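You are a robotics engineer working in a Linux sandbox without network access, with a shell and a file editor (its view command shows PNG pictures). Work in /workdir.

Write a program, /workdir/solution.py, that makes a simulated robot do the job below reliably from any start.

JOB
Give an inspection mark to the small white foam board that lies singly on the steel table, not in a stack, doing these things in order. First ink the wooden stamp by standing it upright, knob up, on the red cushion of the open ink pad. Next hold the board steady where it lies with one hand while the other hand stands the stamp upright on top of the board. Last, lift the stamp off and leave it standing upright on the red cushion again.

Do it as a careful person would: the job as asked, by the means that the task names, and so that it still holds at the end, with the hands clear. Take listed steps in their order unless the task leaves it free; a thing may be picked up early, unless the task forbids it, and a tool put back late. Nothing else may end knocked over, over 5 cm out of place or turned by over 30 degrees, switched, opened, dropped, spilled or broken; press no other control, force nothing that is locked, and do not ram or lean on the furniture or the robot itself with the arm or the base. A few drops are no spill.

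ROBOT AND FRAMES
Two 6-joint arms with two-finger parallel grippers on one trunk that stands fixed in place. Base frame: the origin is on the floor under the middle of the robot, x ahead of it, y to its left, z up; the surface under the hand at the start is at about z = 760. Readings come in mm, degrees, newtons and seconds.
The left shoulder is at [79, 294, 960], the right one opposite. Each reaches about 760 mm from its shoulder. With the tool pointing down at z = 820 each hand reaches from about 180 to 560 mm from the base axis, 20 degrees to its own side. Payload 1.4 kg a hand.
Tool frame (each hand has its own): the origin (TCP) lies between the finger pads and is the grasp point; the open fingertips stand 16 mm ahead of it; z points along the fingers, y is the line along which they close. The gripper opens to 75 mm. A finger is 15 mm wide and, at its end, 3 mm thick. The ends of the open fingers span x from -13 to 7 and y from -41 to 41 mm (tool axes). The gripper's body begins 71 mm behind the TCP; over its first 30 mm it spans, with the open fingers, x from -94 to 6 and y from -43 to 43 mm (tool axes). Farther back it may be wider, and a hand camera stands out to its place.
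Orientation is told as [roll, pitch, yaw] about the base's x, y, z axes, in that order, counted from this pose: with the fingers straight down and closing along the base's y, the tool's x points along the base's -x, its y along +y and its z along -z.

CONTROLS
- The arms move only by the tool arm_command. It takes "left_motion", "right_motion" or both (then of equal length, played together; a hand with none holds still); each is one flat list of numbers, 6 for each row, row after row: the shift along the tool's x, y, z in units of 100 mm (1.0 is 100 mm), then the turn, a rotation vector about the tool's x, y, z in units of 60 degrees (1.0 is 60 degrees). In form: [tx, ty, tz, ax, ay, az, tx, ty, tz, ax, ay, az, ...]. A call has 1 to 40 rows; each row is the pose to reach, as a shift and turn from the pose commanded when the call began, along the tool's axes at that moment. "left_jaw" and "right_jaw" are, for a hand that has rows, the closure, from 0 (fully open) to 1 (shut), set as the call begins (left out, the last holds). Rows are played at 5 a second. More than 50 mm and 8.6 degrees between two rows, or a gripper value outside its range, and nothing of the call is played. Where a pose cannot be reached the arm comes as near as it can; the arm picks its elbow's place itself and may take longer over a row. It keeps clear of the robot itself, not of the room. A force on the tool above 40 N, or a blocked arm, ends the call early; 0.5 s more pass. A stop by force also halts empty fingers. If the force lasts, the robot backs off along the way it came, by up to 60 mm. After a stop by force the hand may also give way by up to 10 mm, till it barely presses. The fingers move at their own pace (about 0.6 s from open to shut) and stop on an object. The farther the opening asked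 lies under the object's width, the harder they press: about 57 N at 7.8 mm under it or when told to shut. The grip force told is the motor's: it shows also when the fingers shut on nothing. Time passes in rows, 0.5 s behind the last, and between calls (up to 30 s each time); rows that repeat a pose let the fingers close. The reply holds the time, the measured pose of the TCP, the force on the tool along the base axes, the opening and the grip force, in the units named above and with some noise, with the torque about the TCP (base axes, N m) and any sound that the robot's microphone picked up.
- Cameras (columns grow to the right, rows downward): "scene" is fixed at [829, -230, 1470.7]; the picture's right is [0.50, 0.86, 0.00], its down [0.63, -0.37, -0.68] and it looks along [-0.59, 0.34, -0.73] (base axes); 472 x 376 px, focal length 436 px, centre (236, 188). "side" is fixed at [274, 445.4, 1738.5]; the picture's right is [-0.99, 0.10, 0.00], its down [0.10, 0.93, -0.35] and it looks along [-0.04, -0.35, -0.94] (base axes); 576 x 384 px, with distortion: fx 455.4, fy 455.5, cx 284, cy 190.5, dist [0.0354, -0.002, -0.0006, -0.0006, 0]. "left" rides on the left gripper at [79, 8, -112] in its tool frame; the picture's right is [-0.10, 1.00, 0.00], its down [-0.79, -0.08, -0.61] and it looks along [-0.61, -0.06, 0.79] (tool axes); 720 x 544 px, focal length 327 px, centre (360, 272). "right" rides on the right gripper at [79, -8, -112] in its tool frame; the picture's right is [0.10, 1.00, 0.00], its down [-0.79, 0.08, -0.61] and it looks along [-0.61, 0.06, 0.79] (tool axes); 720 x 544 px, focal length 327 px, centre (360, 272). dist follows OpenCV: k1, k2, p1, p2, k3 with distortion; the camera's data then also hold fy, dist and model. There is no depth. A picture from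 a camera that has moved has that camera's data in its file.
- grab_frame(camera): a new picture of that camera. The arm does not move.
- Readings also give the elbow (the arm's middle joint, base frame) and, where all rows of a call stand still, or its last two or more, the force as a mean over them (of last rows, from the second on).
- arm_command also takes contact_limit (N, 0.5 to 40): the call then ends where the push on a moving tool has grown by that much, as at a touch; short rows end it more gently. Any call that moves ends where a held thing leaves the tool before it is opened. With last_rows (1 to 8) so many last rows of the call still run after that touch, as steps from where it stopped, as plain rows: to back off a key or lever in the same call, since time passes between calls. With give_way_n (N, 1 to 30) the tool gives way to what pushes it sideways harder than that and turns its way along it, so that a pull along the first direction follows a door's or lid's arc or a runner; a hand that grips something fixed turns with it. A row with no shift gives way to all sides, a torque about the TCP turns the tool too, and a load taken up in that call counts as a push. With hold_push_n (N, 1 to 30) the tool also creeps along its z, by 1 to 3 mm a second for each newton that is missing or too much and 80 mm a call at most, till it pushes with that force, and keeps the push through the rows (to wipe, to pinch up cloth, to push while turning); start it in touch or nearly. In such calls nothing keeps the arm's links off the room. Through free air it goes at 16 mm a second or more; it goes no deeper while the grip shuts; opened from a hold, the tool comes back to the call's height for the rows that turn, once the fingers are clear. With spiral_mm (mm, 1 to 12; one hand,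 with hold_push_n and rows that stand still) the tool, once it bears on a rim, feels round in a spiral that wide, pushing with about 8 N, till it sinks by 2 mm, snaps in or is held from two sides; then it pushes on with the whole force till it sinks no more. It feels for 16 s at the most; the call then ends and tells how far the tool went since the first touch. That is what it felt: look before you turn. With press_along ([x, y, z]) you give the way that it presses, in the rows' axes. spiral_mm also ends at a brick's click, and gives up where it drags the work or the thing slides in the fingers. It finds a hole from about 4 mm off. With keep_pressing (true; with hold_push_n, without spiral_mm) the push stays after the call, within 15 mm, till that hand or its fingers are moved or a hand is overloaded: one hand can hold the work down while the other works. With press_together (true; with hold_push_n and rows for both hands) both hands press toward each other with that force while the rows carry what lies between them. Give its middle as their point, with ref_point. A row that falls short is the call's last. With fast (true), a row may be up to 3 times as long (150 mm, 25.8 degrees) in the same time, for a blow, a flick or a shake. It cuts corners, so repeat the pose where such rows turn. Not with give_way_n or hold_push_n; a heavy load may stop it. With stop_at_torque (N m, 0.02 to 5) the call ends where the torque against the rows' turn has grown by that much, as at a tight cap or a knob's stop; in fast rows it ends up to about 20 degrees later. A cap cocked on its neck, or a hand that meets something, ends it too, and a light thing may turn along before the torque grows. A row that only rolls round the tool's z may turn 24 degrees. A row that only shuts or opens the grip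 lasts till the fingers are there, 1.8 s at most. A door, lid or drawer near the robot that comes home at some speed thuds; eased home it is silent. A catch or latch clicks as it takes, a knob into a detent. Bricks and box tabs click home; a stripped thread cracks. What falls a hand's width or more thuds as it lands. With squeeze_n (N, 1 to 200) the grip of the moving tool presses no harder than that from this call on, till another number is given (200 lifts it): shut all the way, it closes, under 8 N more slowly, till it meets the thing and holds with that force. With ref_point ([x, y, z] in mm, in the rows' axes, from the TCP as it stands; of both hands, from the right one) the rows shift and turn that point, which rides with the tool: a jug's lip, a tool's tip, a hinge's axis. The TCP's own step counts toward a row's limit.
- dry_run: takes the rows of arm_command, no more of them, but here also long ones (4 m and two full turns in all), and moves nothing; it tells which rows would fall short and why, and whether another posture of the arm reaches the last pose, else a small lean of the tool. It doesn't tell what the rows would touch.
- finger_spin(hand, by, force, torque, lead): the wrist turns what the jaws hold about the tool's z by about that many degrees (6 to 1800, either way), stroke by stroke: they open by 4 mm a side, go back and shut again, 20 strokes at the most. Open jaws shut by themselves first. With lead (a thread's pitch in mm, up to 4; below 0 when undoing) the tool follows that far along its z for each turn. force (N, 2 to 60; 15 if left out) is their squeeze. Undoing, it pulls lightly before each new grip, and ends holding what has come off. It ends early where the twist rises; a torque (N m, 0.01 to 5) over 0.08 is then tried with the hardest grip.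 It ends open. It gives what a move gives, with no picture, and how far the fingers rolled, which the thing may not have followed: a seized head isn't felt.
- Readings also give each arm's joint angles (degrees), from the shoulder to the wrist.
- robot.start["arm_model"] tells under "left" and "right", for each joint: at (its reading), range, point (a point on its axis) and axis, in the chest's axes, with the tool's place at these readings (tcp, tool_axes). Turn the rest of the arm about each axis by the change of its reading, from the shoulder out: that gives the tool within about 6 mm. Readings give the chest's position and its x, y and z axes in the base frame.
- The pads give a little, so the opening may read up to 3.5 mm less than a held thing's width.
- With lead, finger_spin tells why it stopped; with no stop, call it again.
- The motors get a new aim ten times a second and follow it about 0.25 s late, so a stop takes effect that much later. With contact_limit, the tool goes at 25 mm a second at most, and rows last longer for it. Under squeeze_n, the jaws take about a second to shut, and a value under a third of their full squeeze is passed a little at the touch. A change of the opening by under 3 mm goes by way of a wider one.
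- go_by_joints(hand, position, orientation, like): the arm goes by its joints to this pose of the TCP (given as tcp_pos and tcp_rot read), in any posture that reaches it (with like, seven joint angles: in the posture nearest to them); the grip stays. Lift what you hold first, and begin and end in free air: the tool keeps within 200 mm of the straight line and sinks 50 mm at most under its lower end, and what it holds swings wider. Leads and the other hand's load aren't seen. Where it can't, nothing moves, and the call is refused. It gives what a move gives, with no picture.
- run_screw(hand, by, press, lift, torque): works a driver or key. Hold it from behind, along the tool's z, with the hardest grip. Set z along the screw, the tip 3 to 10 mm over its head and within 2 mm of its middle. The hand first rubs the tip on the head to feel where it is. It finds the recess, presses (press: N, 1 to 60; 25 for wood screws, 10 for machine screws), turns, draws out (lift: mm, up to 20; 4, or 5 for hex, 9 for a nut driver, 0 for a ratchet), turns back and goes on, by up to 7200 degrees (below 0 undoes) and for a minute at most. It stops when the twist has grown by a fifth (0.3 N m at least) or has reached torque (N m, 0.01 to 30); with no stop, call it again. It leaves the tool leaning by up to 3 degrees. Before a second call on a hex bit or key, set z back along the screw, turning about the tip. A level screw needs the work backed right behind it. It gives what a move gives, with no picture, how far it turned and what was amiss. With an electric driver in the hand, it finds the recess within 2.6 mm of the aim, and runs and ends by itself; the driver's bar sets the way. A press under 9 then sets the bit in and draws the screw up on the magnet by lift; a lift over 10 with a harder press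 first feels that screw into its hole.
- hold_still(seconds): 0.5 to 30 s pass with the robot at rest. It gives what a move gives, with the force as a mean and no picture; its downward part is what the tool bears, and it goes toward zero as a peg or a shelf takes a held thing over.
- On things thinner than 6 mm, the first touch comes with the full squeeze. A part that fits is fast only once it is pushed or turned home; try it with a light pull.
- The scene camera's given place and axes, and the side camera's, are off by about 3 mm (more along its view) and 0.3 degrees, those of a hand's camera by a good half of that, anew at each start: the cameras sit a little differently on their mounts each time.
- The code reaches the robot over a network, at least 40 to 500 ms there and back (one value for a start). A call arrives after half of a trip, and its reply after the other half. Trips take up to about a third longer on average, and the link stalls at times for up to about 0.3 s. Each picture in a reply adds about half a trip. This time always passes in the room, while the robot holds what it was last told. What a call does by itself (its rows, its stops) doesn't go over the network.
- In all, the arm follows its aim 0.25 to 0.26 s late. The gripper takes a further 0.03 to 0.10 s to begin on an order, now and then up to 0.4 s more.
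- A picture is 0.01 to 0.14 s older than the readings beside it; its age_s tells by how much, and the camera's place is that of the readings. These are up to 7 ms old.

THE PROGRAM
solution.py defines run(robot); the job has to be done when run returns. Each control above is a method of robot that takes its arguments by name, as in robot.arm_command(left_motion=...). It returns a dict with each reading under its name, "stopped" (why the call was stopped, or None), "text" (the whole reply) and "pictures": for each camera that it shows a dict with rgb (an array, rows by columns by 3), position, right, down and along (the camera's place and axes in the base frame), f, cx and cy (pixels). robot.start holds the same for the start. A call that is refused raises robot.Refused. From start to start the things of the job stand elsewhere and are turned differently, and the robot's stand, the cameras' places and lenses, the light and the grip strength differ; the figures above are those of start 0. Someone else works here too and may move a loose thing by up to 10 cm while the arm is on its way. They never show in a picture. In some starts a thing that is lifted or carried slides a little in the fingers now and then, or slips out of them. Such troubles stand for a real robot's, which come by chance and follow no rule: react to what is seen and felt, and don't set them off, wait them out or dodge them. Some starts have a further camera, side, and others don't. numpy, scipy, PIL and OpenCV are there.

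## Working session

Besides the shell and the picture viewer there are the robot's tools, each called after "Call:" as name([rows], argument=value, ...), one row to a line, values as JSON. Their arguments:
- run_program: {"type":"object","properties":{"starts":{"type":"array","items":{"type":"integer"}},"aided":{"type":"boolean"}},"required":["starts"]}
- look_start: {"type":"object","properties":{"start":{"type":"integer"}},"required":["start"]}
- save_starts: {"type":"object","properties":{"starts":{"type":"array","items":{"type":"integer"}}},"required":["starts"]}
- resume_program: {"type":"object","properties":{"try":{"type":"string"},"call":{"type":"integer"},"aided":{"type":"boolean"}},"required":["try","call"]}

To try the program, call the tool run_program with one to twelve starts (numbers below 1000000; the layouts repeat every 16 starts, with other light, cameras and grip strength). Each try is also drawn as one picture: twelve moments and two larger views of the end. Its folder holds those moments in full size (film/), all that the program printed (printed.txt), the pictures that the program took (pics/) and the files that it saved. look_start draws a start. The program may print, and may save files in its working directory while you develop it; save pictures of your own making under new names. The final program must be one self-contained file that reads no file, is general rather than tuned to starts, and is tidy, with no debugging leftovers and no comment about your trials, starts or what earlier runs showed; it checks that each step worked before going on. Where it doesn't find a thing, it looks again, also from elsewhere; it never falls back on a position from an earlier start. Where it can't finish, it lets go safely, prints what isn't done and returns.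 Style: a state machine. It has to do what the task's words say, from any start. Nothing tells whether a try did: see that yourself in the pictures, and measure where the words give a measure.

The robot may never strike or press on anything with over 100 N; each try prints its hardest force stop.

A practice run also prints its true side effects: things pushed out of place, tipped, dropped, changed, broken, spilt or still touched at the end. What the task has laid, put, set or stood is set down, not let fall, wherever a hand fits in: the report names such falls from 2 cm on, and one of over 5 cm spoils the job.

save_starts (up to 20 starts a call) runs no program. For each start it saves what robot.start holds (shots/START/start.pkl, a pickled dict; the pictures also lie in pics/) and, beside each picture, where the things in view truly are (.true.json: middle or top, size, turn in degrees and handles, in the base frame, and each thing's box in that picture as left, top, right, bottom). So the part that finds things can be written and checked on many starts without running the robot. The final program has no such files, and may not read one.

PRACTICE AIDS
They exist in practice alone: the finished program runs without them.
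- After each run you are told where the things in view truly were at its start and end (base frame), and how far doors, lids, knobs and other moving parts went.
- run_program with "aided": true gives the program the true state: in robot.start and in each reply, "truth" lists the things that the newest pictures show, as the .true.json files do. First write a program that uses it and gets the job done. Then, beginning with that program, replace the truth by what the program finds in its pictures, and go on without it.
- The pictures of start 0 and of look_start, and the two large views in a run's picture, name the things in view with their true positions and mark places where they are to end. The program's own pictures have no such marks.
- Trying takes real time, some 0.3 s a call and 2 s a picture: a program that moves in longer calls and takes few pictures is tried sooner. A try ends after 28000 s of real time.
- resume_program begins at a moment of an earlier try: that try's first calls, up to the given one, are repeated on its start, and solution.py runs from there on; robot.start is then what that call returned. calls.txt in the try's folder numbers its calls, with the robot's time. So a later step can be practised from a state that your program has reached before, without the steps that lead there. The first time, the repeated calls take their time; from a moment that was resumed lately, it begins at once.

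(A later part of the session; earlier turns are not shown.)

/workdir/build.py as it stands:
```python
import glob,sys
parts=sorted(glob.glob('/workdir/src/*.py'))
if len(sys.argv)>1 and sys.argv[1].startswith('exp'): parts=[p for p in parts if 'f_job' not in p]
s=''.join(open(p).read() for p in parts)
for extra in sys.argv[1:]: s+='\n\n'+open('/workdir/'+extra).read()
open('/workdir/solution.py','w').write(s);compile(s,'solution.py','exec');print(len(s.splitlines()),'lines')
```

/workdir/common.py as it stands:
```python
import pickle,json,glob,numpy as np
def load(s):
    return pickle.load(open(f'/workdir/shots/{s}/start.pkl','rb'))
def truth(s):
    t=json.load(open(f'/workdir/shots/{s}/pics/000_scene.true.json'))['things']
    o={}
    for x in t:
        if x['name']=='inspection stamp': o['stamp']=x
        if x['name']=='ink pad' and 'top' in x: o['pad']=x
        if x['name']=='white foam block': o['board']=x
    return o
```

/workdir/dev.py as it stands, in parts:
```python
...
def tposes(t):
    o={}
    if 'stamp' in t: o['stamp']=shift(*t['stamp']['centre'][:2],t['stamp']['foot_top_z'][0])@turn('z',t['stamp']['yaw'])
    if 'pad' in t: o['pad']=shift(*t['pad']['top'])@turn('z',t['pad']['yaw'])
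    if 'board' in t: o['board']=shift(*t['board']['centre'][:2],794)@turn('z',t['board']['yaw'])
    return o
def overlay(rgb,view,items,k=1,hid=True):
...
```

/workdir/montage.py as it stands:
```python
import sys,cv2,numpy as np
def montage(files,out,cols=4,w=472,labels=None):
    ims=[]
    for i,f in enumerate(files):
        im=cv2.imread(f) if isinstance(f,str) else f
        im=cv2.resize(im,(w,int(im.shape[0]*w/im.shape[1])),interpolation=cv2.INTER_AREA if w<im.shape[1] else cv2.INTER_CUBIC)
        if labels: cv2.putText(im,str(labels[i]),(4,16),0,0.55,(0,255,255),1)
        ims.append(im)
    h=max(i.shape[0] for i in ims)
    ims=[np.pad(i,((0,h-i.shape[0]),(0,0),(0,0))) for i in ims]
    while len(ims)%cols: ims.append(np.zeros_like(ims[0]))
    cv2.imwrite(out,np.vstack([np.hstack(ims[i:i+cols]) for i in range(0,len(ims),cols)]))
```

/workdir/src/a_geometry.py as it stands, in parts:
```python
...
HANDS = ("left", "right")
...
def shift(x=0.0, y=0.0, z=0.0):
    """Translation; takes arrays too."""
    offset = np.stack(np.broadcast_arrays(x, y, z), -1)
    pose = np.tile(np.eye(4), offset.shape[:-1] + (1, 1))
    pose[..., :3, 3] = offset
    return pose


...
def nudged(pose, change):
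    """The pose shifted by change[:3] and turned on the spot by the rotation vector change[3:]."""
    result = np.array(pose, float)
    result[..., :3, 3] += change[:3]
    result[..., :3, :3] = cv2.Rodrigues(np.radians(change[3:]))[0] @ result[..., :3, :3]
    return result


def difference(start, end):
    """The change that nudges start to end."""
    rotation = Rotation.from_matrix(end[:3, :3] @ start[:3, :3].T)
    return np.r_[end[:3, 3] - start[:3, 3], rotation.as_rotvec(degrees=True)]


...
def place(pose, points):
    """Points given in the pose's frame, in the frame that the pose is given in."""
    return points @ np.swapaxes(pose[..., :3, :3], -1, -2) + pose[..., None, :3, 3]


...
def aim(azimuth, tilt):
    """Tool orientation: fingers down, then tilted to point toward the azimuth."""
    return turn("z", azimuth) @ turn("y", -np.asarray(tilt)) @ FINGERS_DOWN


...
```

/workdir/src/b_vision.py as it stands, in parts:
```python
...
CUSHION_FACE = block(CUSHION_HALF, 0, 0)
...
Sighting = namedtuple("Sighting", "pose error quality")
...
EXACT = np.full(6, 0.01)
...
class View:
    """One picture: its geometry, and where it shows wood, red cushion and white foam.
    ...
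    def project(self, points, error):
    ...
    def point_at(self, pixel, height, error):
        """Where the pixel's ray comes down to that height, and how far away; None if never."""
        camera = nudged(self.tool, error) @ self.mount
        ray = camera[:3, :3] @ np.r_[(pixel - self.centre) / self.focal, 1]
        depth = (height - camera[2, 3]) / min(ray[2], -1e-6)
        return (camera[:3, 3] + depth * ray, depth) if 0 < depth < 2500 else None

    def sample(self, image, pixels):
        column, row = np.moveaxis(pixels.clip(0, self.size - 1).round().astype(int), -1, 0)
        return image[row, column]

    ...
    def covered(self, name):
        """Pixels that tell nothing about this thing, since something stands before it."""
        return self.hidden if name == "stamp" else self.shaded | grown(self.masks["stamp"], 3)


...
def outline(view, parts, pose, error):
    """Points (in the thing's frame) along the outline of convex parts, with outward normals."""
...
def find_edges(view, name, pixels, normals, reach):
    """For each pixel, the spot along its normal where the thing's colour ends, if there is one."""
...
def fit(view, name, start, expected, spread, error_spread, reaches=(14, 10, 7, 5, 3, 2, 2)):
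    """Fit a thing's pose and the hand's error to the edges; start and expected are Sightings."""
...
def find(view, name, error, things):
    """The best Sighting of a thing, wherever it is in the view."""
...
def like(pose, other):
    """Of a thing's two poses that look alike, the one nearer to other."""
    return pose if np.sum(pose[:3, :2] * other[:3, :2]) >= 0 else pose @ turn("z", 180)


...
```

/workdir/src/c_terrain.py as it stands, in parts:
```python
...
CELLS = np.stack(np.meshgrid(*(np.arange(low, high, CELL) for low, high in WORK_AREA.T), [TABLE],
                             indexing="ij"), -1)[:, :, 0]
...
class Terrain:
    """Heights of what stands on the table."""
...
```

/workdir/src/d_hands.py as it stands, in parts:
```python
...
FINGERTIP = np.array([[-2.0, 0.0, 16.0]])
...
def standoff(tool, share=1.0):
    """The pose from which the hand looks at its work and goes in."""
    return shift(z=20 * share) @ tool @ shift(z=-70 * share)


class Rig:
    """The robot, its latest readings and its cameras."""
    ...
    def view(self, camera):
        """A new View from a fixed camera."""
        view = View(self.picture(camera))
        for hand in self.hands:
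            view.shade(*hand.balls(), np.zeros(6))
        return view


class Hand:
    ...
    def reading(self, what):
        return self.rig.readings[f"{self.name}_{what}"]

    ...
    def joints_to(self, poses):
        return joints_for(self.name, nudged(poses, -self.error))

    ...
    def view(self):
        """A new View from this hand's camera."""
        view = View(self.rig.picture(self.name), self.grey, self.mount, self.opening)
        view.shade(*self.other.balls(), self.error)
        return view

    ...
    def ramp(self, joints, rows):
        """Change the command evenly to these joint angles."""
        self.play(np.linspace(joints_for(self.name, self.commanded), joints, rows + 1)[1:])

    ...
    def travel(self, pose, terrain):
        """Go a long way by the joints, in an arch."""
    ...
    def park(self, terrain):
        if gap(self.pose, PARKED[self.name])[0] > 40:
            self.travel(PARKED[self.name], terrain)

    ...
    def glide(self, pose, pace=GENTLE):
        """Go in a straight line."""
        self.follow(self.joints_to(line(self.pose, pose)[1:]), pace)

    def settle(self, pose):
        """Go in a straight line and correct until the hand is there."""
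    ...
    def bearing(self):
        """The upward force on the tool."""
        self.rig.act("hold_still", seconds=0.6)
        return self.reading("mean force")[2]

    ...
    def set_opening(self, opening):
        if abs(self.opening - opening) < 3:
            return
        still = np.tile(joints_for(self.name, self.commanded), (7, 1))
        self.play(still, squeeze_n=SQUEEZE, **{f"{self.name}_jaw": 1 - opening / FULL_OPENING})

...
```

```bash
cd /workdir; cat $(ls -d runs/* | tail -1)/dbg.txt | head -150
```

```text
[  0 t    0] == survey
[  2 t    4]     l travel [-1.2 -1.5 -0.7 -0.1  0.2 -0.3] q [ 20.0  -1.0 104.0  69.0  -1.0   5.0]
[  4 t    8]     r travel [ 0.6  0.2 -0.1 -0.1  0.1  0.2] q [-20.0  -1.0 104.0  70.0   1.0  -5.0]
[  6 t    8]   find (5, 'scene') board q0.99 [ 500.5   16.0  793.9] yaw 95 lean 0.0 err  0.1s  | true [501.0, 18.0, 777.0] yaw 95.0 tilt 0 foot 760.0
[  6 t    8]   find (6, 'side') board q0.99 [ 507.2   20.7  794.0] yaw 95 lean 0.1 err  0.2s  | true [501.0, 18.0, 777.0] yaw 95.0 tilt 0 foot 760.0
[  6 t    8]   find (5, 'scene') pad q0.98 [ 453.2  214.2  774.0] yaw -5 lean 0.1 err  0.1s  | true [454.0, 217.0, 774.0] yaw -5.0 tilt None foot 0
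[  6 t    8]   find (6, 'side') pad q1.00 [ 459.8  219.3  774.0] yaw -5 lean 0.0 err  0.1s  | true [454.0, 217.0, 774.0] yaw -5.0 tilt None foot 0
[  6 t    8]   find (5, 'scene') stamp q0.83 [ 392.0 -123.8  760.0] yaw 92 lean 0.1 err  0.5s  | true [392.0, -122.0, 798.0] yaw 90.0 tilt 0 foot 760.0
[  6 t    8]   find (6, 'side') stamp q0.95 [ 397.5 -118.9  760.0] yaw 90 lean 0.0 err  0.1s  | true [392.0, -122.0, 798.0] yaw 90.0 tilt 0 foot 760.0
[  6 t    8] == fetch
[  7 t   11]     l set_opening 62.0 62.5 0.0
[  8 t   17]     l travel [-0.6  1.0 -1.1 -0.0 -0.0  0.3] q [-51.0  35.0  79.0  35.0   1.0  -2.0]
[  9 t   17]   find (9, 'left') stamp q0.99 [ 396.3 -123.6  759.9] yaw 91 lean 0.2 err [ 0.7  2.7  1.9 -0.3  1.5  0.6] 0.2s  | true [392.0, -122.0, 798.0] yaw 90.0 tilt 0 foot 760.0
[ 11 t   19]   find (11, 'left') stamp q0.96 [ 397.1 -123.9  760.0] yaw 91 lean 0.0 err [ 0.2  2.8  0.4 -0.5  1.8  0.5] 0.2s  | true [392.0, -122.0, 798.0] yaw 90.0 tilt 0 foot 760.0
[ 15 t   24]     l settle [-0.1  1.9 -3.5  0.4 -0.0  0.3]
[ 16 t   27]     l set_opening 0 26.3 38.3
[ 18 t   28]   held (18, 'left') q0.90 [ 394.3 -123.9  776.4] yaw 91 lean 1.6 d [-1.3 -0.8  1.1 -0.6  1.2 -0.0]  | true [392.0, -120.0, 814.0] yaw 90.0 tilt 2 foot 775.0
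[ 18 t   28] == ink
[ 20 t   35]   held (20, 'left') q0.87 [ 461.1  215.0  794.9] yaw 171 lean 1.7 d [ 0.4 -2.1  0.8 -1.3 -0.2 -3.0]  | true [456.0, 211.0, 835.0] yaw 171.0 tilt 4 foot 795.0
[ 20 t   35]   find (20, 'left') pad q0.82 [ 456.1  220.8  774.0] yaw 175 lean 0.0 err [ 2.3  2.0 -1.0 -1.7  1.1  0.3] 0.2s  | true [454.0, 217.0, 774.0] yaw -5.0 tilt None foot 0
[ 24 t   39]     l settle [-1.8 -0.4 -1.2  0.0  0.2 -0.2]
[ 28 t   45]     l touch_down [-6.5  0.9 -3.2 -0.0  1.7 -0.3] F [-2.6, -0.3, 4.1]
[ 29 t   45]   held (29, 'left') q0.86 [ 448.2  221.6  771.1] yaw 175 lean 1.4 d [ 0.1 -0.0  0.3  0.1 -0.4  0.0]  | true [443.0, 218.0, 813.0] yaw 175.0 tilt 1 foot 774.0
[ 31 t   48]     l set_opening 62.0 62.2 0.0
[ 32 t   48]   held (32, 'left') q0.97 [ 449.0  222.2  770.9] yaw 174 lean 0.9 d [ 0.2  0.0 -0.9  0.5 -0.7 -0.4]  | true [443.0, 218.0, 812.0] yaw 175.0 tilt 0 foot 774.0
[ 32 t   48] == hold
[ 34 t   58]     l travel [ 1.5  2.0  2.3  0.5 -1.1 -0.1] q [ 19.0  -4.0 106.0  67.0   1.0   5.0]
[ 34 t   58]     r set_opening 75.0 75.1 0.0
[ 35 t   64]     r travel [ 2.1 -1.7  3.1 -0.2 -0.5  0.0] q [  8.0  60.0  52.0  77.0  39.0  75.0]
[ 36 t   64]   find (36, 'right') board q0.96 [ 499.8   17.3  794.1] yaw 95 lean 0.3 err [ 0.4 -0.7 -7.0 -3.2  0.8 -0.2] 0.1s  | true [501.0, 18.0, 777.0] yaw 95.0 tilt 0 foot 760.0
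[ 37 t   68]     r set_opening 0 0.0 27.3
[ 39 t   69]   find (39, 'right') board q0.95 [ 499.7   18.0  794.2] yaw 95 lean 0.1 err [ 0.4 -1.1 -8.4 -3.2  0.8 -0.4] 0.1s  | true [501.0, 18.0, 777.0] yaw 95.0 tilt 0 foot 760.0
[ 43 t   74]     r settle [ 0.3  0.2  2.6  0.1  0.0  0.1]
[ 46 t   78]     r touch_down [-0.5 -1.1  0.0 -0.6  0.3 -0.1] F [-3.3, -1.0, 2.5]
[ 48 t   81]     r bearing [-3.66, -0.41, 6.32]
[ 48 t   81] == mark
[ 48 t   81]     l set_opening 62.0 62.2 0.0
[ 49 t   84]     l travel [ 1.0  1.1  0.7 -0.2 -0.1  0.1] q [-12.0  13.0 104.0  41.0   0.0   4.0]
[ 50 t   84]   find (50, 'left') stamp q0.96 [ 448.8  220.4  774.0] yaw 174 lean 0.0 err [ 2.4  3.0  5.1 -1.0  0.4  0.8] 0.2s  | true [443.0, 218.0, 812.0] yaw 175.0 tilt 0 foot 774.0
[ 52 t   87]   find (52, 'left') stamp q0.90 [ 449.0  218.5  774.0] yaw 175 lean 0.0 err [ 2.3  4.1  4.9 -1.3  0.3  0.3] 0.2s  | true [443.0, 218.0, 812.0] yaw 175.0 tilt 0 foot 774.0
[ 56 t   91]     l settle [-1.2 -0.2 -0.0  0.1  0.2  0.2]
[ 57 t   94]     l set_opening 0 26.8 39.9
[ 59 t   96]   held (59, 'left') q0.77 [ 447.8  218.7  788.1] yaw 174 lean 4.8 d [ 0.4  0.5 -2.6  2.2  3.7 -1.0]  | true [441.0, 217.0, 829.0] yaw 175.0 tilt 2 foot 790.0
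[ 61 t  100]   held (61, 'left') q0.79 [ 490.5   43.0  815.5] yaw -176 lean 3.1 d [ 1.4  0.9  2.0 -0.0 -3.2 -0.7]  | true [478.0, 42.0, 854.0] yaw -176.0 tilt 3 foot 814.0
[ 61 t  100]   find (61, 'left') board q0.93 [ 503.1   17.4  794.0] yaw 95 lean 0.0 err [ 0.4  4.4 10.2 -1.8  0.7 -0.3] 0.1s  | true [499.0, 16.0, 771.0] yaw 95.0 tilt 0 foot 754.0
[ 62 t  103]     r bearing [-2.71, -0.44, 6.61]
[ 65 t  106]     l settle [ 0.1 -0.8  0.0 -0.0 -0.1 -0.2]
[ 69 t  111]     l touch_down [-7.0  4.1 -7.7  0.9  1.5 -0.0] F [2.6, -1.9, 4.8]
[ 70 t  111]   held (70, 'left') q0.75 [ 483.1   45.3  785.1] yaw -176 lean 5.8 d [-1.5 -0.3 -1.2  0.5  4.1 -0.9]  | true [477.0, 42.0, 820.0] yaw -174.0 tilt 3 foot 780.0
[ 72 t  114]   held (72, 'left') q0.76 [ 483.9   44.8  804.1] yaw -176 lean 5.1 d [ 0.9  0.1  0.0  0.4 -0.7  0.2]  | true [477.0, 42.0, 838.0] yaw -174.0 tilt 3 foot 799.0
[ 76 t  120]     l settle [ 1.5 -0.4 -0.1 -0.1 -0.0 -0.1]
[ 81 t  126]     l touch_down [-3.3  2.6 -7.3  0.6  0.9 -0.1] F [0.6, -0.1, 2.4]
[ 82 t  126]   held (82, 'left') q0.77 [ 490.2   44.0  786.7] yaw -174 lean 3.6 d [ 1.4  0.2  0.1  0.7 -4.3  1.3]  | true [479.0, 42.0, 821.0] yaw -174.0 tilt 3 foot 781.0
[ 84 t  131]     l set_opening 62.0 61.2 0.1
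[ 85 t  131]   held (85, 'left') q0.88 [ 487.3   45.3  789.0] yaw -174 lean 0.3 d [-2.6  1.2  1.4 -1.8  3.6 -0.3]  | true [481.0, 44.0, 820.0] yaw -174.0 tilt 0 foot 781.0
[ 86 t  133]     r bearing [-1.91, -0.37, 6.61]
[ 87 t  134]     l settle [ 0.3 -0.2  1.0  0.3 -0.4 -0.0]
[ 88 t  137]     l set_opening 0 26.7 39.7
[ 90 t  138]   held (90, 'left') q0.77 [ 487.4   43.2  808.7] yaw -174 lean 0.7 d [ 3.6 -0.1 -3.4 -0.4 -0.8  0.2]  | true [479.0, 42.0, 838.0] yaw -173.0 tilt 2 foot 798.0
[ 90 t  138] == put_back
[ 92 t  143]   held (92, 'left') q0.79 [ 459.8  222.2  797.3] yaw 175 lean 1.4 d [-1.2  0.5  0.9  1.0  1.2 -0.3]  | true [453.0, 218.0, 828.0] yaw 175.0 tilt 3 foot 788.0
[ 92 t  143]   find (92, 'left') pad q0.87 [ 455.3  221.3  774.4] yaw 175 lean 0.0 err [ 0.9  4.1  1.2 -1.6  0.4 -0.0] 0.2s  | true [454.0, 217.0, 774.0] yaw -5.0 tilt None foot 0
[ 94 t  147]     l settle [ 0.2 -0.0 -0.3  0.1 -0.1  0.1]
[ 98 t  153]     l touch_down [-8.4  1.4 -6.5  0.2  1.9 -0.2] F [0.6, 0.4, 4.8]
[ 99 t  153]   held (99, 'left') q0.80 [ 444.0  223.0  768.4] yaw 174 lean 3.2 d [-0.8  0.1  0.5  0.8  1.1 -0.5]  | true [439.0, 221.0, 813.0] yaw 175.0 tilt 2 foot 774.0
[101 t  154]   held (101, 'left') q0.83 [ 445.2  222.9  790.1] yaw 174 lean 2.9 d [-0.1  0.1  0.2 -0.1 -0.2 -0.0]  | true [440.0, 221.0, 834.0] yaw 175.0 tilt 2 foot 795.0
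[105 t  158]     l settle [ 0.8 -0.6  1.8 -0.3 -0.2  0.2]
[109 t  164]     l touch_down [-6.3  1.1 -6.3  0.2  1.6  0.1] F [-0.7, -0.1, 5.9]
[110 t  164]   held (110, 'left') q0.81 [ 446.6  222.5  768.1] yaw 175 lean 2.1 d [-0.6 -0.1  0.0  0.1  0.4  0.2]  | true [441.0, 221.0, 813.0] yaw 176.0 tilt 1 foot 774.0
[112 t  166]   held (112, 'left') q0.79 [ 446.9  221.9  785.8] yaw 175 lean 1.0 d [ 1.2 -0.5 -0.6 -1.1 -1.3  0.3]  | true [440.0, 221.0, 830.0] yaw 176.0 tilt 1 foot 791.0
[116 t  171]     l settle [ 0.2  0.3 -0.8  0.0  0.2  0.2]
[120 t  177]     l touch_down [-5.8  1.2 -6.4  0.2  1.2 -0.1] F [1.7, 0.1, 4.2]
[121 t  177]   held (121, 'left') q0.82 [ 447.5  223.4  768.9] yaw 174 lean 2.3 d [-0.6  0.7  0.8  1.0  0.8 -0.2]  | true [442.0, 222.0, 813.0] yaw 175.0 tilt 2 foot 774.0
[123 t  179]   held (123, 'left') q0.84 [ 447.9  223.0  784.8] yaw 174 lean 2.6 d [-0.3 -0.0 -0.1  0.2  0.2 -0.1]  | true [443.0, 222.0, 828.0] yaw 175.0 tilt 2 foot 789.0
[123 t  179] !! SETBACK put_back the stamp does not come down square
[123 t  179] == recover
[125 t  184]   held (125, 'left') q0.82 [ 324.5  228.8  783.6] yaw 121 lean 1.5 d [ 0.5  1.4  1.5 -0.9 -1.1  0.3]  | true [322.0, 229.0, 826.0] yaw 122.0 tilt 2 foot 787.0
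[127 t  186]     l settle [ 0.9 -0.7 -0.6 -0.1  0.0  0.2]
[130 t  191]     l touch_down [-9.0  3.3 -3.9  0.7  1.8 -0.2] F [-1.5, 1.4, 5.0]
[131 t  191]   held (131, 'left') q0.81 [ 313.9  229.1  755.9] yaw 120 lean 2.4 d [-0.2  0.1 -0.2  0.4  0.3 -0.2]  | true [314.0, 227.0, 799.0] yaw 121.0 tilt 1 foot 760.0
[133 t  193]   held (133, 'left') q0.82 [ 312.9  227.3  775.2] yaw 119 lean 2.8 d [ 0.3  0.1 -0.2  0.2  0.1 -0.0]  | true [313.0, 226.0, 818.0] yaw 120.0 tilt 2 foot 778.0
[135 t  195]     l settle [-0.2  0.2 -0.8 -0.1 -0.1 -0.0]
[139 t  202]     l touch_down [-9.7  3.9 -5.0  0.8  1.9  0.0] F [-0.7, 0.4, 7.1]
[140 t  202]   held (140, 'left') q0.80 [ 313.0  229.7  755.2] yaw 120 lean 2.1 d [-0.4 -0.0  0.2 -0.0  0.1 -0.1]  | true [313.0, 228.0, 799.0] yaw 121.0 tilt 1 foot 760.0
[142 t  204]   held (142, 'left') q0.82 [ 313.7  229.3  774.6] yaw 120 lean 1.9 d [ 0.1  0.1  0.3 -0.2 -0.2  0.2]  | true [313.0, 228.0, 817.0] yaw 121.0 tilt 1 foot 778.0
[146 t  208]     l settle [ 1.0  0.0 -0.0 -0.1 -0.2  0.3]
[150 t  215]     l touch_down [-8.9  2.7 -4.7  0.4  1.6 -0.1] F [-2.2, 0.9, 7.6]
[151 t  215]   held (151, 'left') q0.81 [ 314.9  228.1  755.6] yaw 120 lean 1.3 d [ 0.5 -0.1  0.3 -0.9 -0.5  0.3]  | true [314.0, 227.0, 799.0] yaw 121.0 tilt 1 foot 760.0
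[153 t  217]   held (153, 'left') q0.81 [ 314.4  227.7  774.2] yaw 120 lean 1.5 d [ 0.1  0.1 -0.0  0.6  0.2 -0.0]  | true [313.0, 227.0, 817.0] yaw 121.0 tilt 1 foot 778.0
[157 t  224]     l touch_down [-9.9  4.2 -3.8  0.7  2.2  0.2] F [-0.7, 0.1, 6.4]
[159 t  228]     l set_opening 62.0 61.6 0.0
[159 t  228] == survey
[159 t  228]     l set_opening 62.0 61.6 0.0
[161 t  236]     l travel [ 0.8 -3.0  0.3 -0.1 -0.1 -0.8] q [ 18.0  -3.0 105.0  68.0   1.0   4.0]
[163 t  243]     r travel [ 1.7  1.2  6.8 -0.2 -1.0 -0.3] q [-22.0  -2.0 101.0  72.0   4.0  -6.0]
[165 t  243]   find (164, 'scene') board q0.99 [ 498.0   14.4  793.9] yaw 95 lean 0.1 err  0.1s  | true [498.0, 16.0, 777.0] yaw 95.0 tilt 0 foot 760.0
[165 t  243]   find (165, 'side') board q0.99 [ 504.6   19.1  794.0] yaw 95 lean 0.1 err  0.2s  | true [498.0, 16.0, 777.0] yaw 95.0 tilt 0 foot 760.0
[165 t  243]   find (164, 'scene') pad q0.98 [ 453.6  213.5  774.4] yaw 175 lean 0.1 err  0.1s  | true [454.0, 217.0, 774.0] yaw -5.0 tilt None foot 0
[165 t  243]   find (165, 'side') pad q1.00 [ 460.1  219.1  774.4] yaw 175 lean 0.0 err  0.1s  | true [454.0, 217.0, 774.0] yaw -5.0 tilt None foot 0
[165 t  243]   find (164, 'scene') stamp q0.92 [ 303.1  224.0  760.0] yaw 119 lean 0.1 err  0.2s  | true [301.0, 230.0, 798.0] yaw 121.0 tilt 0 foot 760.0
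[165 t  243]   find (165, 'side') stamp q0.86 [ 306.7  234.1  760.0] yaw 122 lean 0.0 err  0.6s  | true [301.0, 230.0, 798.0] yaw 121.0 tilt 0 foot 760.0
[165 t  243] == fetch
[165 t  243]     l set_opening 62.0 61.6 0.0
[166 t  251]     l travel [-0.1 -0.5 -1.3 -0.0  0.4  0.5] q [-12.0  -9.0 130.0  48.0 -15.0  57.0]
[167 t  251]   find (167, 'left') stamp q0.97 [ 303.8  228.0  759.8] yaw 120 lean 0.2 err [ 0.5  1.9  6.6 -1.9 -0.4 -0.7] 0.2s  | true [301.0, 230.0, 798.0] yaw 121.0 tilt 0 foot 760.0
[169 t  254]   find (169, 'left') stamp q0.90 [ 303.1  228.3  759.9] yaw 120 lean 0.0 err [ 0.9  1.7  5.2 -1.7 -0.3 -0.7] 0.2s  | true [301.0, 230.0, 798.0] yaw 121.0 tilt 0 foot 760.0
[171 t  256]     l settle [-0.4  1.2  0.2  0.3  0.2 -0.0]
[172 t  259]     l set_opening 0 26.6 40.3
[174 t  260]   held (174, 'left') q0.81 [ 305.7  227.6  781.5] yaw 120 lean 1.3 d [-0.6  0.8 -0.3  1.2 -0.5 -0.0]  | true [303.0, 229.0, 820.0] yaw 121.0 tilt 1 foot 781.0
[174 t  260] == put_back
[176 t  265]   held (176, 'left') q0.83 [ 459.1  218.5  792.9] yaw 174 lean 1.4 d [ 1.3 -1.1 -1.5 -0.4  1.0 -0.2]  | true [453.0, 219.0, 833.0] yaw 176.0 tilt 0 foot 795.0
[176 t  265]   find (176, 'left') pad q0.86 [ 456.3  219.0  774.5] yaw 175 lean 0.1 err [ 3.0  1.8  1.5 -1.6  1.1 -0.3] 0.2s  | true [454.0, 217.0, 774.0] yaw -5.0 tilt None foot 0
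[180 t  269]     l settle [-2.6  0.6 -2.8  0.2  0.7  0.0]
[184 t  274]     l touch_down [-5.7  0.8 -6.1  0.3  1.5 -0.1] F [-0.5, 0.1, 5.5]
[185 t  274]   held (185, 'left') q0.78 [ 447.6  220.1  767.7] yaw 175 lean 2.8 d [-1.5  0.0 -0.6 -0.2  1.3  0.1]  | true [441.0, 222.0, 813.0] yaw 176.0 tilt 1 foot 774.0
[187 t  277]   held (187, 'left') q0.80 [ 445.7  219.6  786.0] yaw 174 lean 3.3 d [-0.2  0.2  0.5  0.4  0.5 -0.3]  | true [439.0, 221.0, 829.0] yaw 176.0 tilt 1 foot 791.0
[190 t  281]     l settle [ 0.9 -0.3  0.3 -0.0 -0.1 -0.2]
[194 t  286]     l touch_down [-10.5   2.3  -9.0   0.5   2.5  -0.0] F [-0.7, 0.2, 6.6]
[195 t  286]   held (195, 'left') q0.79 [ 444.6  221.9  767.6] yaw 175 lean 1.3 d [ 1.3  0.1  2.2 -0.8 -3.7  0.4]  | true [435.0, 222.0, 813.0] yaw 175.0 tilt 1 foot 774.0
[197 t  289]   held (197, 'left') q0.77 [ 443.8  221.2  786.5] yaw 175 lean 1.2 d [-0.1  0.1  0.4  1.2  0.2 -0.2]  | true [435.0, 222.0, 830.0] yaw 174.0 tilt 1 foot 791.0
[201 t  294]     l settle [-2.2  0.8 -1.0 -0.0  0.4 -0.1]
[205 t  300]     l touch_down [-7.6  2.4 -5.7  0.4  1.9  0.0] F [-0.2, -0.8, 5.1]
[206 t  300]   held (206, 'left') q0.80 [ 444.2  221.8  769.8] yaw 173 lean 6.3 d [-2.7  0.1  1.0 -0.3  4.4 -1.3]  | true [440.0, 222.0, 814.0] yaw 174.0 tilt 3 foot 774.0
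[208 t  303]   held (208, 'left') q0.79 [ 444.7  220.7  788.4] yaw 173 lean 6.4 d [ 0.4  0.1 -0.5  0.1  0.2 -0.0]  | true [440.0, 222.0, 832.0] yaw 175.0 tilt 3 foot 792.0
[208 t  303] !! SETBACK put_back the stamp does not come down square
[208 t  303] == recover
[210 t  308]   held (210, 'left') q0.82 [ 323.6  227.3  781.8] yaw 120 lean 1.0 d [-0.3  1.9  1.2 -0.7 -0.9  0.0]  | true [319.0, 229.0, 825.0] yaw 122.0 tilt 3 foot 784.0
[213 t  311]     l settle [-1.0  0.5 -0.5 -0.0  0.1 -0.2]
[217 t  318]     l touch_down [-11.3   3.7  -5.0   0.9   2.3   0.1] F [-2.1, 0.1, 8.9]
[218 t  318]   held (218, 'left') q0.81 [ 312.4  229.5  755.7] yaw 120 lean 1.7 d [ 0.8 -0.1  0.7 -1.1 -0.6  0.4]  | true [310.0, 230.0, 798.0] yaw 122.0 tilt 0 foot 760.0
[220 t  320]   held (220, 'left') q0.82 [ 311.5  229.6  775.2] yaw 120 lean 2.6 d [-0.4 -0.0 -0.1  0.9  0.4 -0.4]  | true [309.0, 230.0, 818.0] yaw 122.0 tilt 1 foot 779.0
[223 t  323]     l settle [ 0.6 -0.0  1.1  0.3 -0.1 -0.1]
[227 t  329]     l touch_down [-11.4   2.8  -4.3   0.8   2.4  -0.0] F [-0.4, 1.4, 7.7]
[228 t  329]   held (228, 'left') q0.81 [ 311.1  228.7  755.4] yaw 120 lean 3.0 d [-0.3  0.1 -0.2  0.5  0.3 -0.1]  | true [310.0, 230.0, 798.0] yaw 122.0 tilt 0 foot 760.0
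[230 t  331]   held (230, 'left') q0.82 [ 310.2  226.1  775.0] yaw 120 lean 2.4 d [ 0.4  0.1  0.5 -0.6 -0.4  0.2]  | true [308.0, 228.0, 817.0] yaw 122.0 tilt 1 foot 779.0
[233 t  334]     l settle [-1.2  0.3  0.2  0.1  0.3 -0.4]
[237 t  341]     l touch_down [-11.0   4.3  -4.2   0.9   2.1   0.2] F [-3.6, 1.4, 7.8]
[238 t  341]   held (238, 'left') q0.81 [ 312.2  229.9  755.7] yaw 120 lean 2.1 d [ 0.1 -0.2 -0.1 -0.4 -0.1  0.2]  | true [310.0, 231.0, 798.0] yaw 122.0 tilt 0 foot 760.0
[240 t  343]   held (240, 'left') q0.81 [ 310.0  230.7  774.7] yaw 120 lean 3.2 d [ 0.2  0.3  0.1  0.7  0.4 -0.5]  | true [308.0, 231.0, 817.0] yaw 122.0 tilt 1 foot 778.0
[244 t  350]     l touch_down [-10.5   3.4  -4.9   0.8   2.2   0.3] F [-1.8, 0.5, 9.8]
[246 t  353]     l set_opening 62.0 62.3 0.1
[246 t  353] == survey
[246 t  353]     l set_opening 62.0 62.3 0.1
[248 t  361]     l travel [-0.7 -1.3 -0.5 -0.1 -0.1 -0.1] q [ 19.0  -4.0 107.0  67.0   1.0   4.0]
[250 t  361]   find (249, 'scene') board q0.99 [ 498.0   14.3  794.0] yaw 95 lean 0.1 err  0.1s  | true [498.0, 16.0, 777.0] yaw 95.0 tilt 0 foot 760.0
[250 t  361]   find (250, 'side') board q0.99 [ 504.6   19.0  794.1] yaw 95 lean 0.1 err  0.2s  | true [498.0, 16.0, 777.0] yaw 95.0 tilt 0 foot 760.0
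[250 t  361]   find (249, 'scene') pad q0.98 [ 454.1  213.2  774.5] yaw 175 lean 0.1 err  0.1s  | true [454.0, 217.0, 774.0] yaw -5.0 tilt None foot 0
[250 t  361]   find (250, 'side') pad q1.00 [ 460.5  218.9  774.5] yaw 175 lean 0.0 err  0.1s  | true [454.0, 217.0, 774.0] yaw -5.0 tilt None foot 0
[250 t  361]   find (249, 'scene') stamp q0.90 [ 296.7  228.5  760.0] yaw 120 lean 0.1 err  0.1s  | true [295.0, 234.0, 798.0] yaw 122.0 tilt 0 foot 760.0
[250 t  361]   find (250, 'side') stamp q0.93 [ 301.1  237.0  760.0] yaw 122 lean 0.0 err  0.1s  | true [295.0, 234.0, 798.0] yaw 122.0 tilt 0 foot 760.0
```

```bash
cd /workdir; python - <<'EOF'
from dev import *
P=pickle.load(open('runs/009_start2/finds.pkl','rb'))
for p in P:
    if 36<=p['tag'][0]<=92: print(p['tag'],p['truth'].get('board'))
import glob
montage([f'runs/009_start2/pics/{n}.png' for n in ('036_right','039_right','061_left','070_left','085_left','092_left')],'view/m.png',3,640)
EOF
```

```text
(36, 'right') {'name': 'white foam block', 'centre': [501.0, 18.0, 777.0], 'size': [153.0, 105.0, 34.0], 'yaw': 95.0, 'tilt': 0, 'foot_top_z': [760.0, 794.0]}
(39, 'right') {'name': 'white foam block', 'centre': [501.0, 18.0, 777.0], 'size': [153.0, 105.0, 34.0], 'yaw': 95.0, 'tilt': 0, 'foot_top_z': [760.0, 794.0]}
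(50, 'left') {'name': 'white foam block', 'centre': [499.0, 16.0, 771.0], 'size': [153.0, 105.0, 34.0], 'yaw': 95.0, 'tilt': 0, 'foot_top_z': [754.0, 788.0]}
(52, 'left') {'name': 'white foam block', 'centre': [499.0, 16.0, 771.0], 'size': [153.0, 105.0, 34.0], 'yaw': 95.0, 'tilt': 0, 'foot_top_z': [754.0, 788.0]}
(59, 'left') {'name': 'white foam block', 'centre': [499.0, 16.0, 771.0], 'size': [153.0, 105.0, 34.0], 'yaw': 95.0, 'tilt': 0, 'foot_top_z': [754.0, 788.0]}
(61, 'left') {'name': 'white foam block', 'centre': [499.0, 16.0, 771.0], 'size': [153.0, 105.0, 34.0], 'yaw': 95.0, 'tilt': 0, 'foot_top_z': [754.0, 788.0]}
(61, 'left') {'name': 'white foam block', 'centre': [499.0, 16.0, 771.0], 'size': [153.0, 105.0, 34.0], 'yaw': 95.0, 'tilt': 0, 'foot_top_z': [754.0, 788.0]}
(70, 'left') {'name': 'white foam block', 'centre': [499.0, 16.0, 770.0], 'size': [153.0, 105.0, 34.0], 'yaw': 95.0, 'tilt': 1, 'foot_top_z': [751.0, 788.0]}
(72, 'left') {'name': 'white foam block', 'centre': [499.0, 16.0, 770.0], 'size': [153.0, 105.0, 34.0], 'yaw': 95.0, 'tilt': 0, 'foot_top_z': [753.0, 788.0]}
(82, 'left') {'name': 'white foam block', 'centre': [499.0, 16.0, 770.0], 'size': [153.0, 105.0, 34.0], 'yaw': 95.0, 'tilt': 1, 'foot_top_z': [752.0, 788.0]}
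(85, 'left') {'name': 'white foam block', 'centre': [499.0, 16.0, 771.0], 'size': [153.0, 105.0, 34.0], 'yaw': 95.0, 'tilt': 0, 'foot_top_z': [754.0, 788.0]}
(90, 'left') {'name': 'white foam block', 'centre': [499.0, 16.0, 771.0], 'size': [153.0, 105.0, 34.0], 'yaw': 95.0, 'tilt': 0, 'foot_top_z': [754.0, 788.0]}
(92, 'left') {'name': 'white foam block', 'centre': [499.0, 16.0, 771.0], 'size': [153.0, 105.0, 34.0], 'yaw': 95.0, 'tilt': 0, 'foot_top_z': [754.0, 788.0]}
(92, 'left') {'name': 'white foam block', 'centre': [499.0, 16.0, 771.0], 'size': [153.0, 105.0, 34.0], 'yaw': 95.0, 'tilt': 0, 'foot_top_z': [754.0, 788.0]}[ WARN:0@0.880] global loadsave.cpp:275 findDecoder imread_('runs/009_start2/pics/036_right.png'): can't open/read file: check file path/integrity
Traceback (most recent call last):
  File "<stdin>", line 6, in <module>
  File "/workdir/montage.py", line 6, in montage
    im=cv2.resize(im,(w,int(im.shape[0]*w/im.shape[1])),interpolation=cv2.INTER_AREA if w<im.shape[1] else cv2.INTER_CUBIC)
                            ^^^^^^^^
AttributeError: 'NoneType' object has no attribute 'shape'
```

View /workdir/view/m.png

```text
The path /workdir/view/m.png does not exist. Please provide a valid path.
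```

View /workdir/runs/009_start2/film.png

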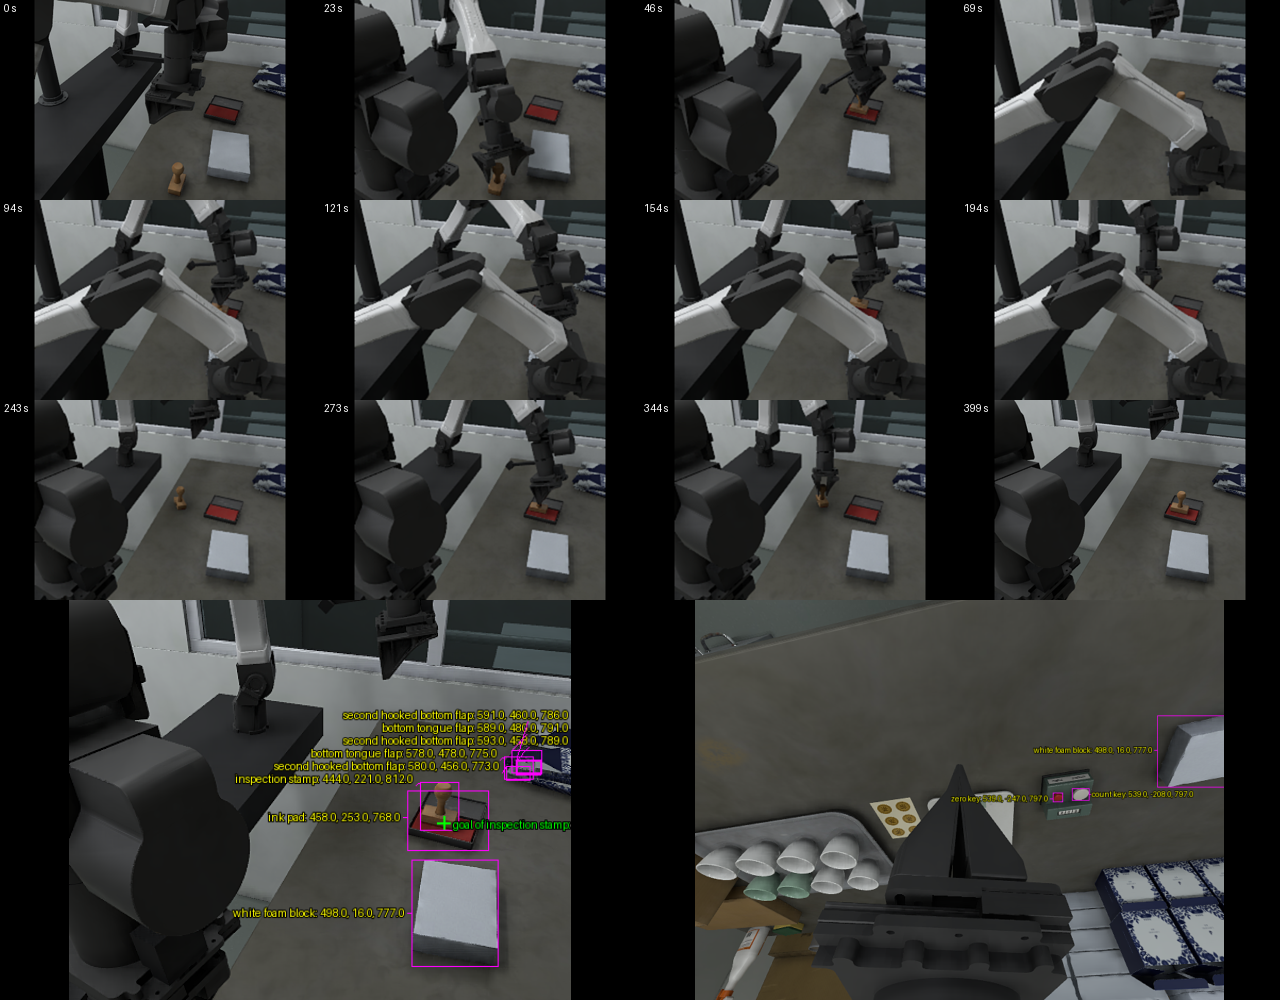

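```bash
cd /workdir; ls runs/009_start2/pics/*.png | xargs -n1 basename | head -30 | tr '\n' ' '; sed -n 1,12p runs/009_start2/calls.txt | cut -c1-150; ls runs/009_start2/film
```

```text
000_left.png 000_right.png 000_scene.png 000_side.png 006_scene.png 007_side.png 011_left.png 013_left.png 022_left.png 025_left.png 035_left.png 039_left.png 045_right.png 049_right.png 062_left.png 065_left.png 073_left.png 076_left.png 086_left.png 089_left.png 100_left.png 104_left.png 110_left.png 112_left.png 120_left.png 123_left.png 133_left.png 135_left.png 145_left.png 147_left.png 1 0.9 s go_by_joints
2 3.7 s arm_command
3 4.5 s go_by_joints
4 7.9 s arm_command
5 7.9 s grab_frame
6 8.1 s grab_frame
7 11.4 s arm_command
8 16.8 s arm_command
9 16.8 s grab_frame
10 19.3 s arm_command
11 19.4 s grab_frame
12 20.7 s arm_command
00_0s.png
01_23s.png
02_46s.png
03_69s.png
04_94s.png
05_121s.png
06_154s.png
07_194s.png
08_243s.png
09_273s.png
10_344s.png
11_399s.pngxargs: basename: terminated by signal 13
```

```bash
cd /workdir; cat > rv.py <<'EOF'
from dev import *
import json,os
def picmap(run):
    calls=[int(l.split()[0]) for l in open(f'{run}/calls.txt') if 'grab_frame' in l]
    files=[f for f in sorted(glob.glob(f'{run}/pics/*.png'),key=lambda f:int(os.path.basename(f).split('_')[0])) if not os.path.basename(f).startswith('000_')]
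    return dict(zip(calls,files))
def getpic(f):
    j=json.load(open(f[:-4]+'.json'));j=j.get('camera',j) if isinstance(j.get('camera'),dict) else j
    j=dict(j);j['rgb']=cv2.imread(f)[...,::-1].copy();return j
def getview(run,p):
    pic=getpic(picmap(run)[p['tag'][0]]);v=View(pic,*p['args'])
    if 'shaded' in p: v.shaded=np.unpackbits(p['shaded'])[:v.hidden.size].reshape(v.hidden.shape)>0
    return pic,v
def finds(run): return pickle.load(open(f'{run}/finds.pkl','rb'))
def show(run,calls,out='view/m.png',cols=3,w=640):
    P=finds(run);ims=[]
    for c in calls:
        ps=[p for p in P if p['tag'][0]==c];pic,v=getview(run,ps[-1])
        v.hidden=v.shaded
        ims.append(overlay(pic['rgb'],v,[(p['name'],Sighting(*p['result'])) for p in ps if p['result'][0] is not None]))
    montage(ims,out,cols,w,calls)
if __name__=='__main__':
    import sys
    run=glob.glob(f'runs/{sys.argv[1]}*')[0];cs=[int(x) for x in sys.argv[2:]];show(run,cs,cols=min(3,len(cs)))
EOF
cat runs/009_start2/pics/045_right.json | head -c 600; python rv.py 009 36 39 61 70 85 92
```

```text
{"position": [489.1, -110.6, 1021.8], "right": [0.9075, 0.4141, 0.0704], "down": [0.4169, -0.9085, -0.0303], "along": [0.0513, 0.0568, -0.997], "f": 327.4, "cx": 360.0, "cy": 272.0, "age_s": 0.077}
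```

View /workdir/view/m.png

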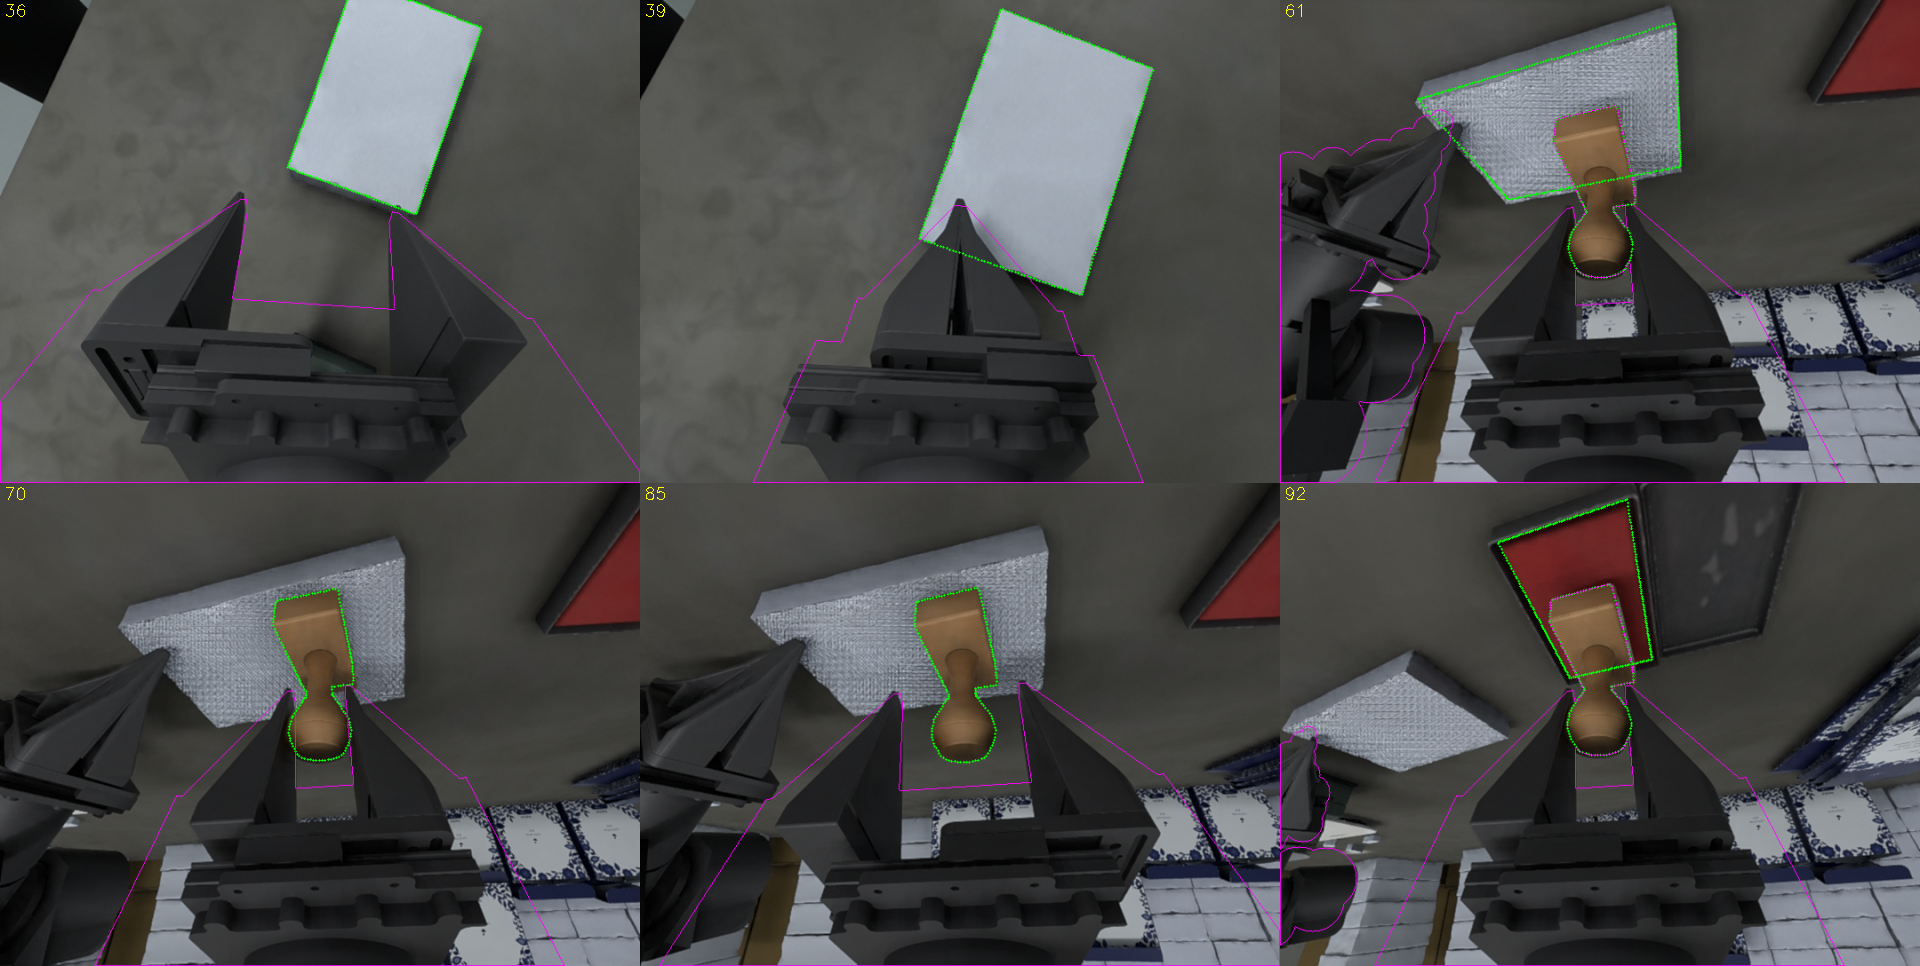

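```bash
cd /workdir; cat > t_edge.py <<'EOF'
from rv import *
import sys
for run in sys.argv[1:]:
  for p in finds(run):
    t=p['truth']
    if p['tag'][1] not in HANDS or p['name']!='stamp' or 'pad' not in t or 'stamp' not in t or t['stamp']['foot_top_z'][0]!=774 or t['stamp']['tilt'] or p['args'][2]<50: continue
    pic,v=getview(run,p);T=tposes(t);r=Sighting(*p['result'])
    S=like(T['stamp'],r.pose);e=r.error+np.r_[difference(r.pose,S)[:3],0,0,0]
    st=Sighting(S,e,0);f=fit(v,'stamp',st,st,EXACT,np.array([9,9,9,4,4,4.]),(7,5,3,2,2))
    P,n=outline(v,[CUSHION_FACE],T['pad'],f.error);u=v.project(place(T['pad'],P),f.error);ed,ok=find_edges(v,'pad',u,n,6);ok&=~v.sample(v.covered('pad'),ed+2*n)
    W=np.array([v.point_at(x,774,f.error)[0] for x in ed]);L=place(np.linalg.inv(T['pad']),W)
    cam=place(np.linalg.inv(T['pad']),(nudged(v.tool,f.error)@v.mount)[None,:3,3])[0]
    out=[np.median(np.abs(L[ok&m,ax])) if (ok&m).sum()>4 else np.nan for ax,m in((0,P[:,0]<-49.9),(0,P[:,0]>49.9),(1,P[:,1]<-30.9),(1,P[:,1]>30.9))]
    print(run[5:],p['tag'],'cam',cam.round(),'-x +x -y +y',np.array(out),f.error,round(f.quality,2))
EOF
python t_edge.py runs/009_start2
cat > exp_foam.py <<'EOF'
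def run(robot):
    np.set_printoptions(precision=1,suppress=True,linewidth=170,floatmode='fixed',sign=' ')
    rig=Rig(robot);L,R=rig.hands;ter=Terrain({},np.zeros(CELLS.shape[:2],bool));f_=open('o.txt','w')
    def pr(*a): print(*a,file=f_,flush=True)
    def tb():
        t=robot.grab_frame(camera='left')['truth'];t=t['things'] if isinstance(t,dict) else t
        return [(x['centre'],x['yaw'],x['tilt'],x['foot_top_z']) for x in t if x['name']=='white foam block']
    for h in rig.hands: h.park(ter)
    B=find(rig.view('scene'),'board',np.zeros(6),{}).pose
    L.travel(shift(380,200,930)@aim(-60,25),ter)
    R.set_opening(0)
    P=shift(*place(B,np.array([[-50.,25,0]]))[0])@aim(30,25)@shift(*-FINGERTIP[0])
    R.travel(standoff(P),ter);s=find(R.view(),'board',R.error,{'board':B});R.error=s.error;pr(s.error,s.quality)
    R.glide(shift(z=14)@P);R.settle(shift(z=12)@P)
    for z in (6,3,0,-3,-6,-9,-12,-15,-18,-22,-26,-30):
        q=R.joints_to(shift(z=z)@P);d=(R.joints_to(shift(z=z-3)@P)>q).astype(int)
        R.ramp(q+R.lag[d,range(6)],3);R.bearing();pr(z,difference(P,R.pose),R.reading('mean force'),tb())
    R.glide(shift(z=40)@P);pr(tb())
EOF
python build.py exp_foam.py
```

```text
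009_start2 (32, 'left') cam [-106.0  -81.0  112.0] -x +x -y +y [ 51.8  51.8  30.9  32.1] [-4.2 -1.7  2.1 -2.4  0.5  1.0] 0.97
009_start2 (50, 'left') cam [-146.0   34.0  225.0] -x +x -y +y [ 51.7  51.1  30.4  33.0] [-4.1  0.7  5.6 -1.0  0.2  1.5] 0.97
009_start2 (52, 'left') cam [-122.0   33.0  136.0] -x +x -y +y [ 51.9  52.4  31.3  32.5] [-3.7  3.7  4.9 -1.4  0.2  0.7] 0.89
009_start2 (270, 'left') cam [-121.0   26.0  137.0] -x +x -y +y [ 52.4  51.7  31.6  31.9] [-4.0  3.0  4.2 -1.4  0.6 -0.2] 0.98
1099 lines
```

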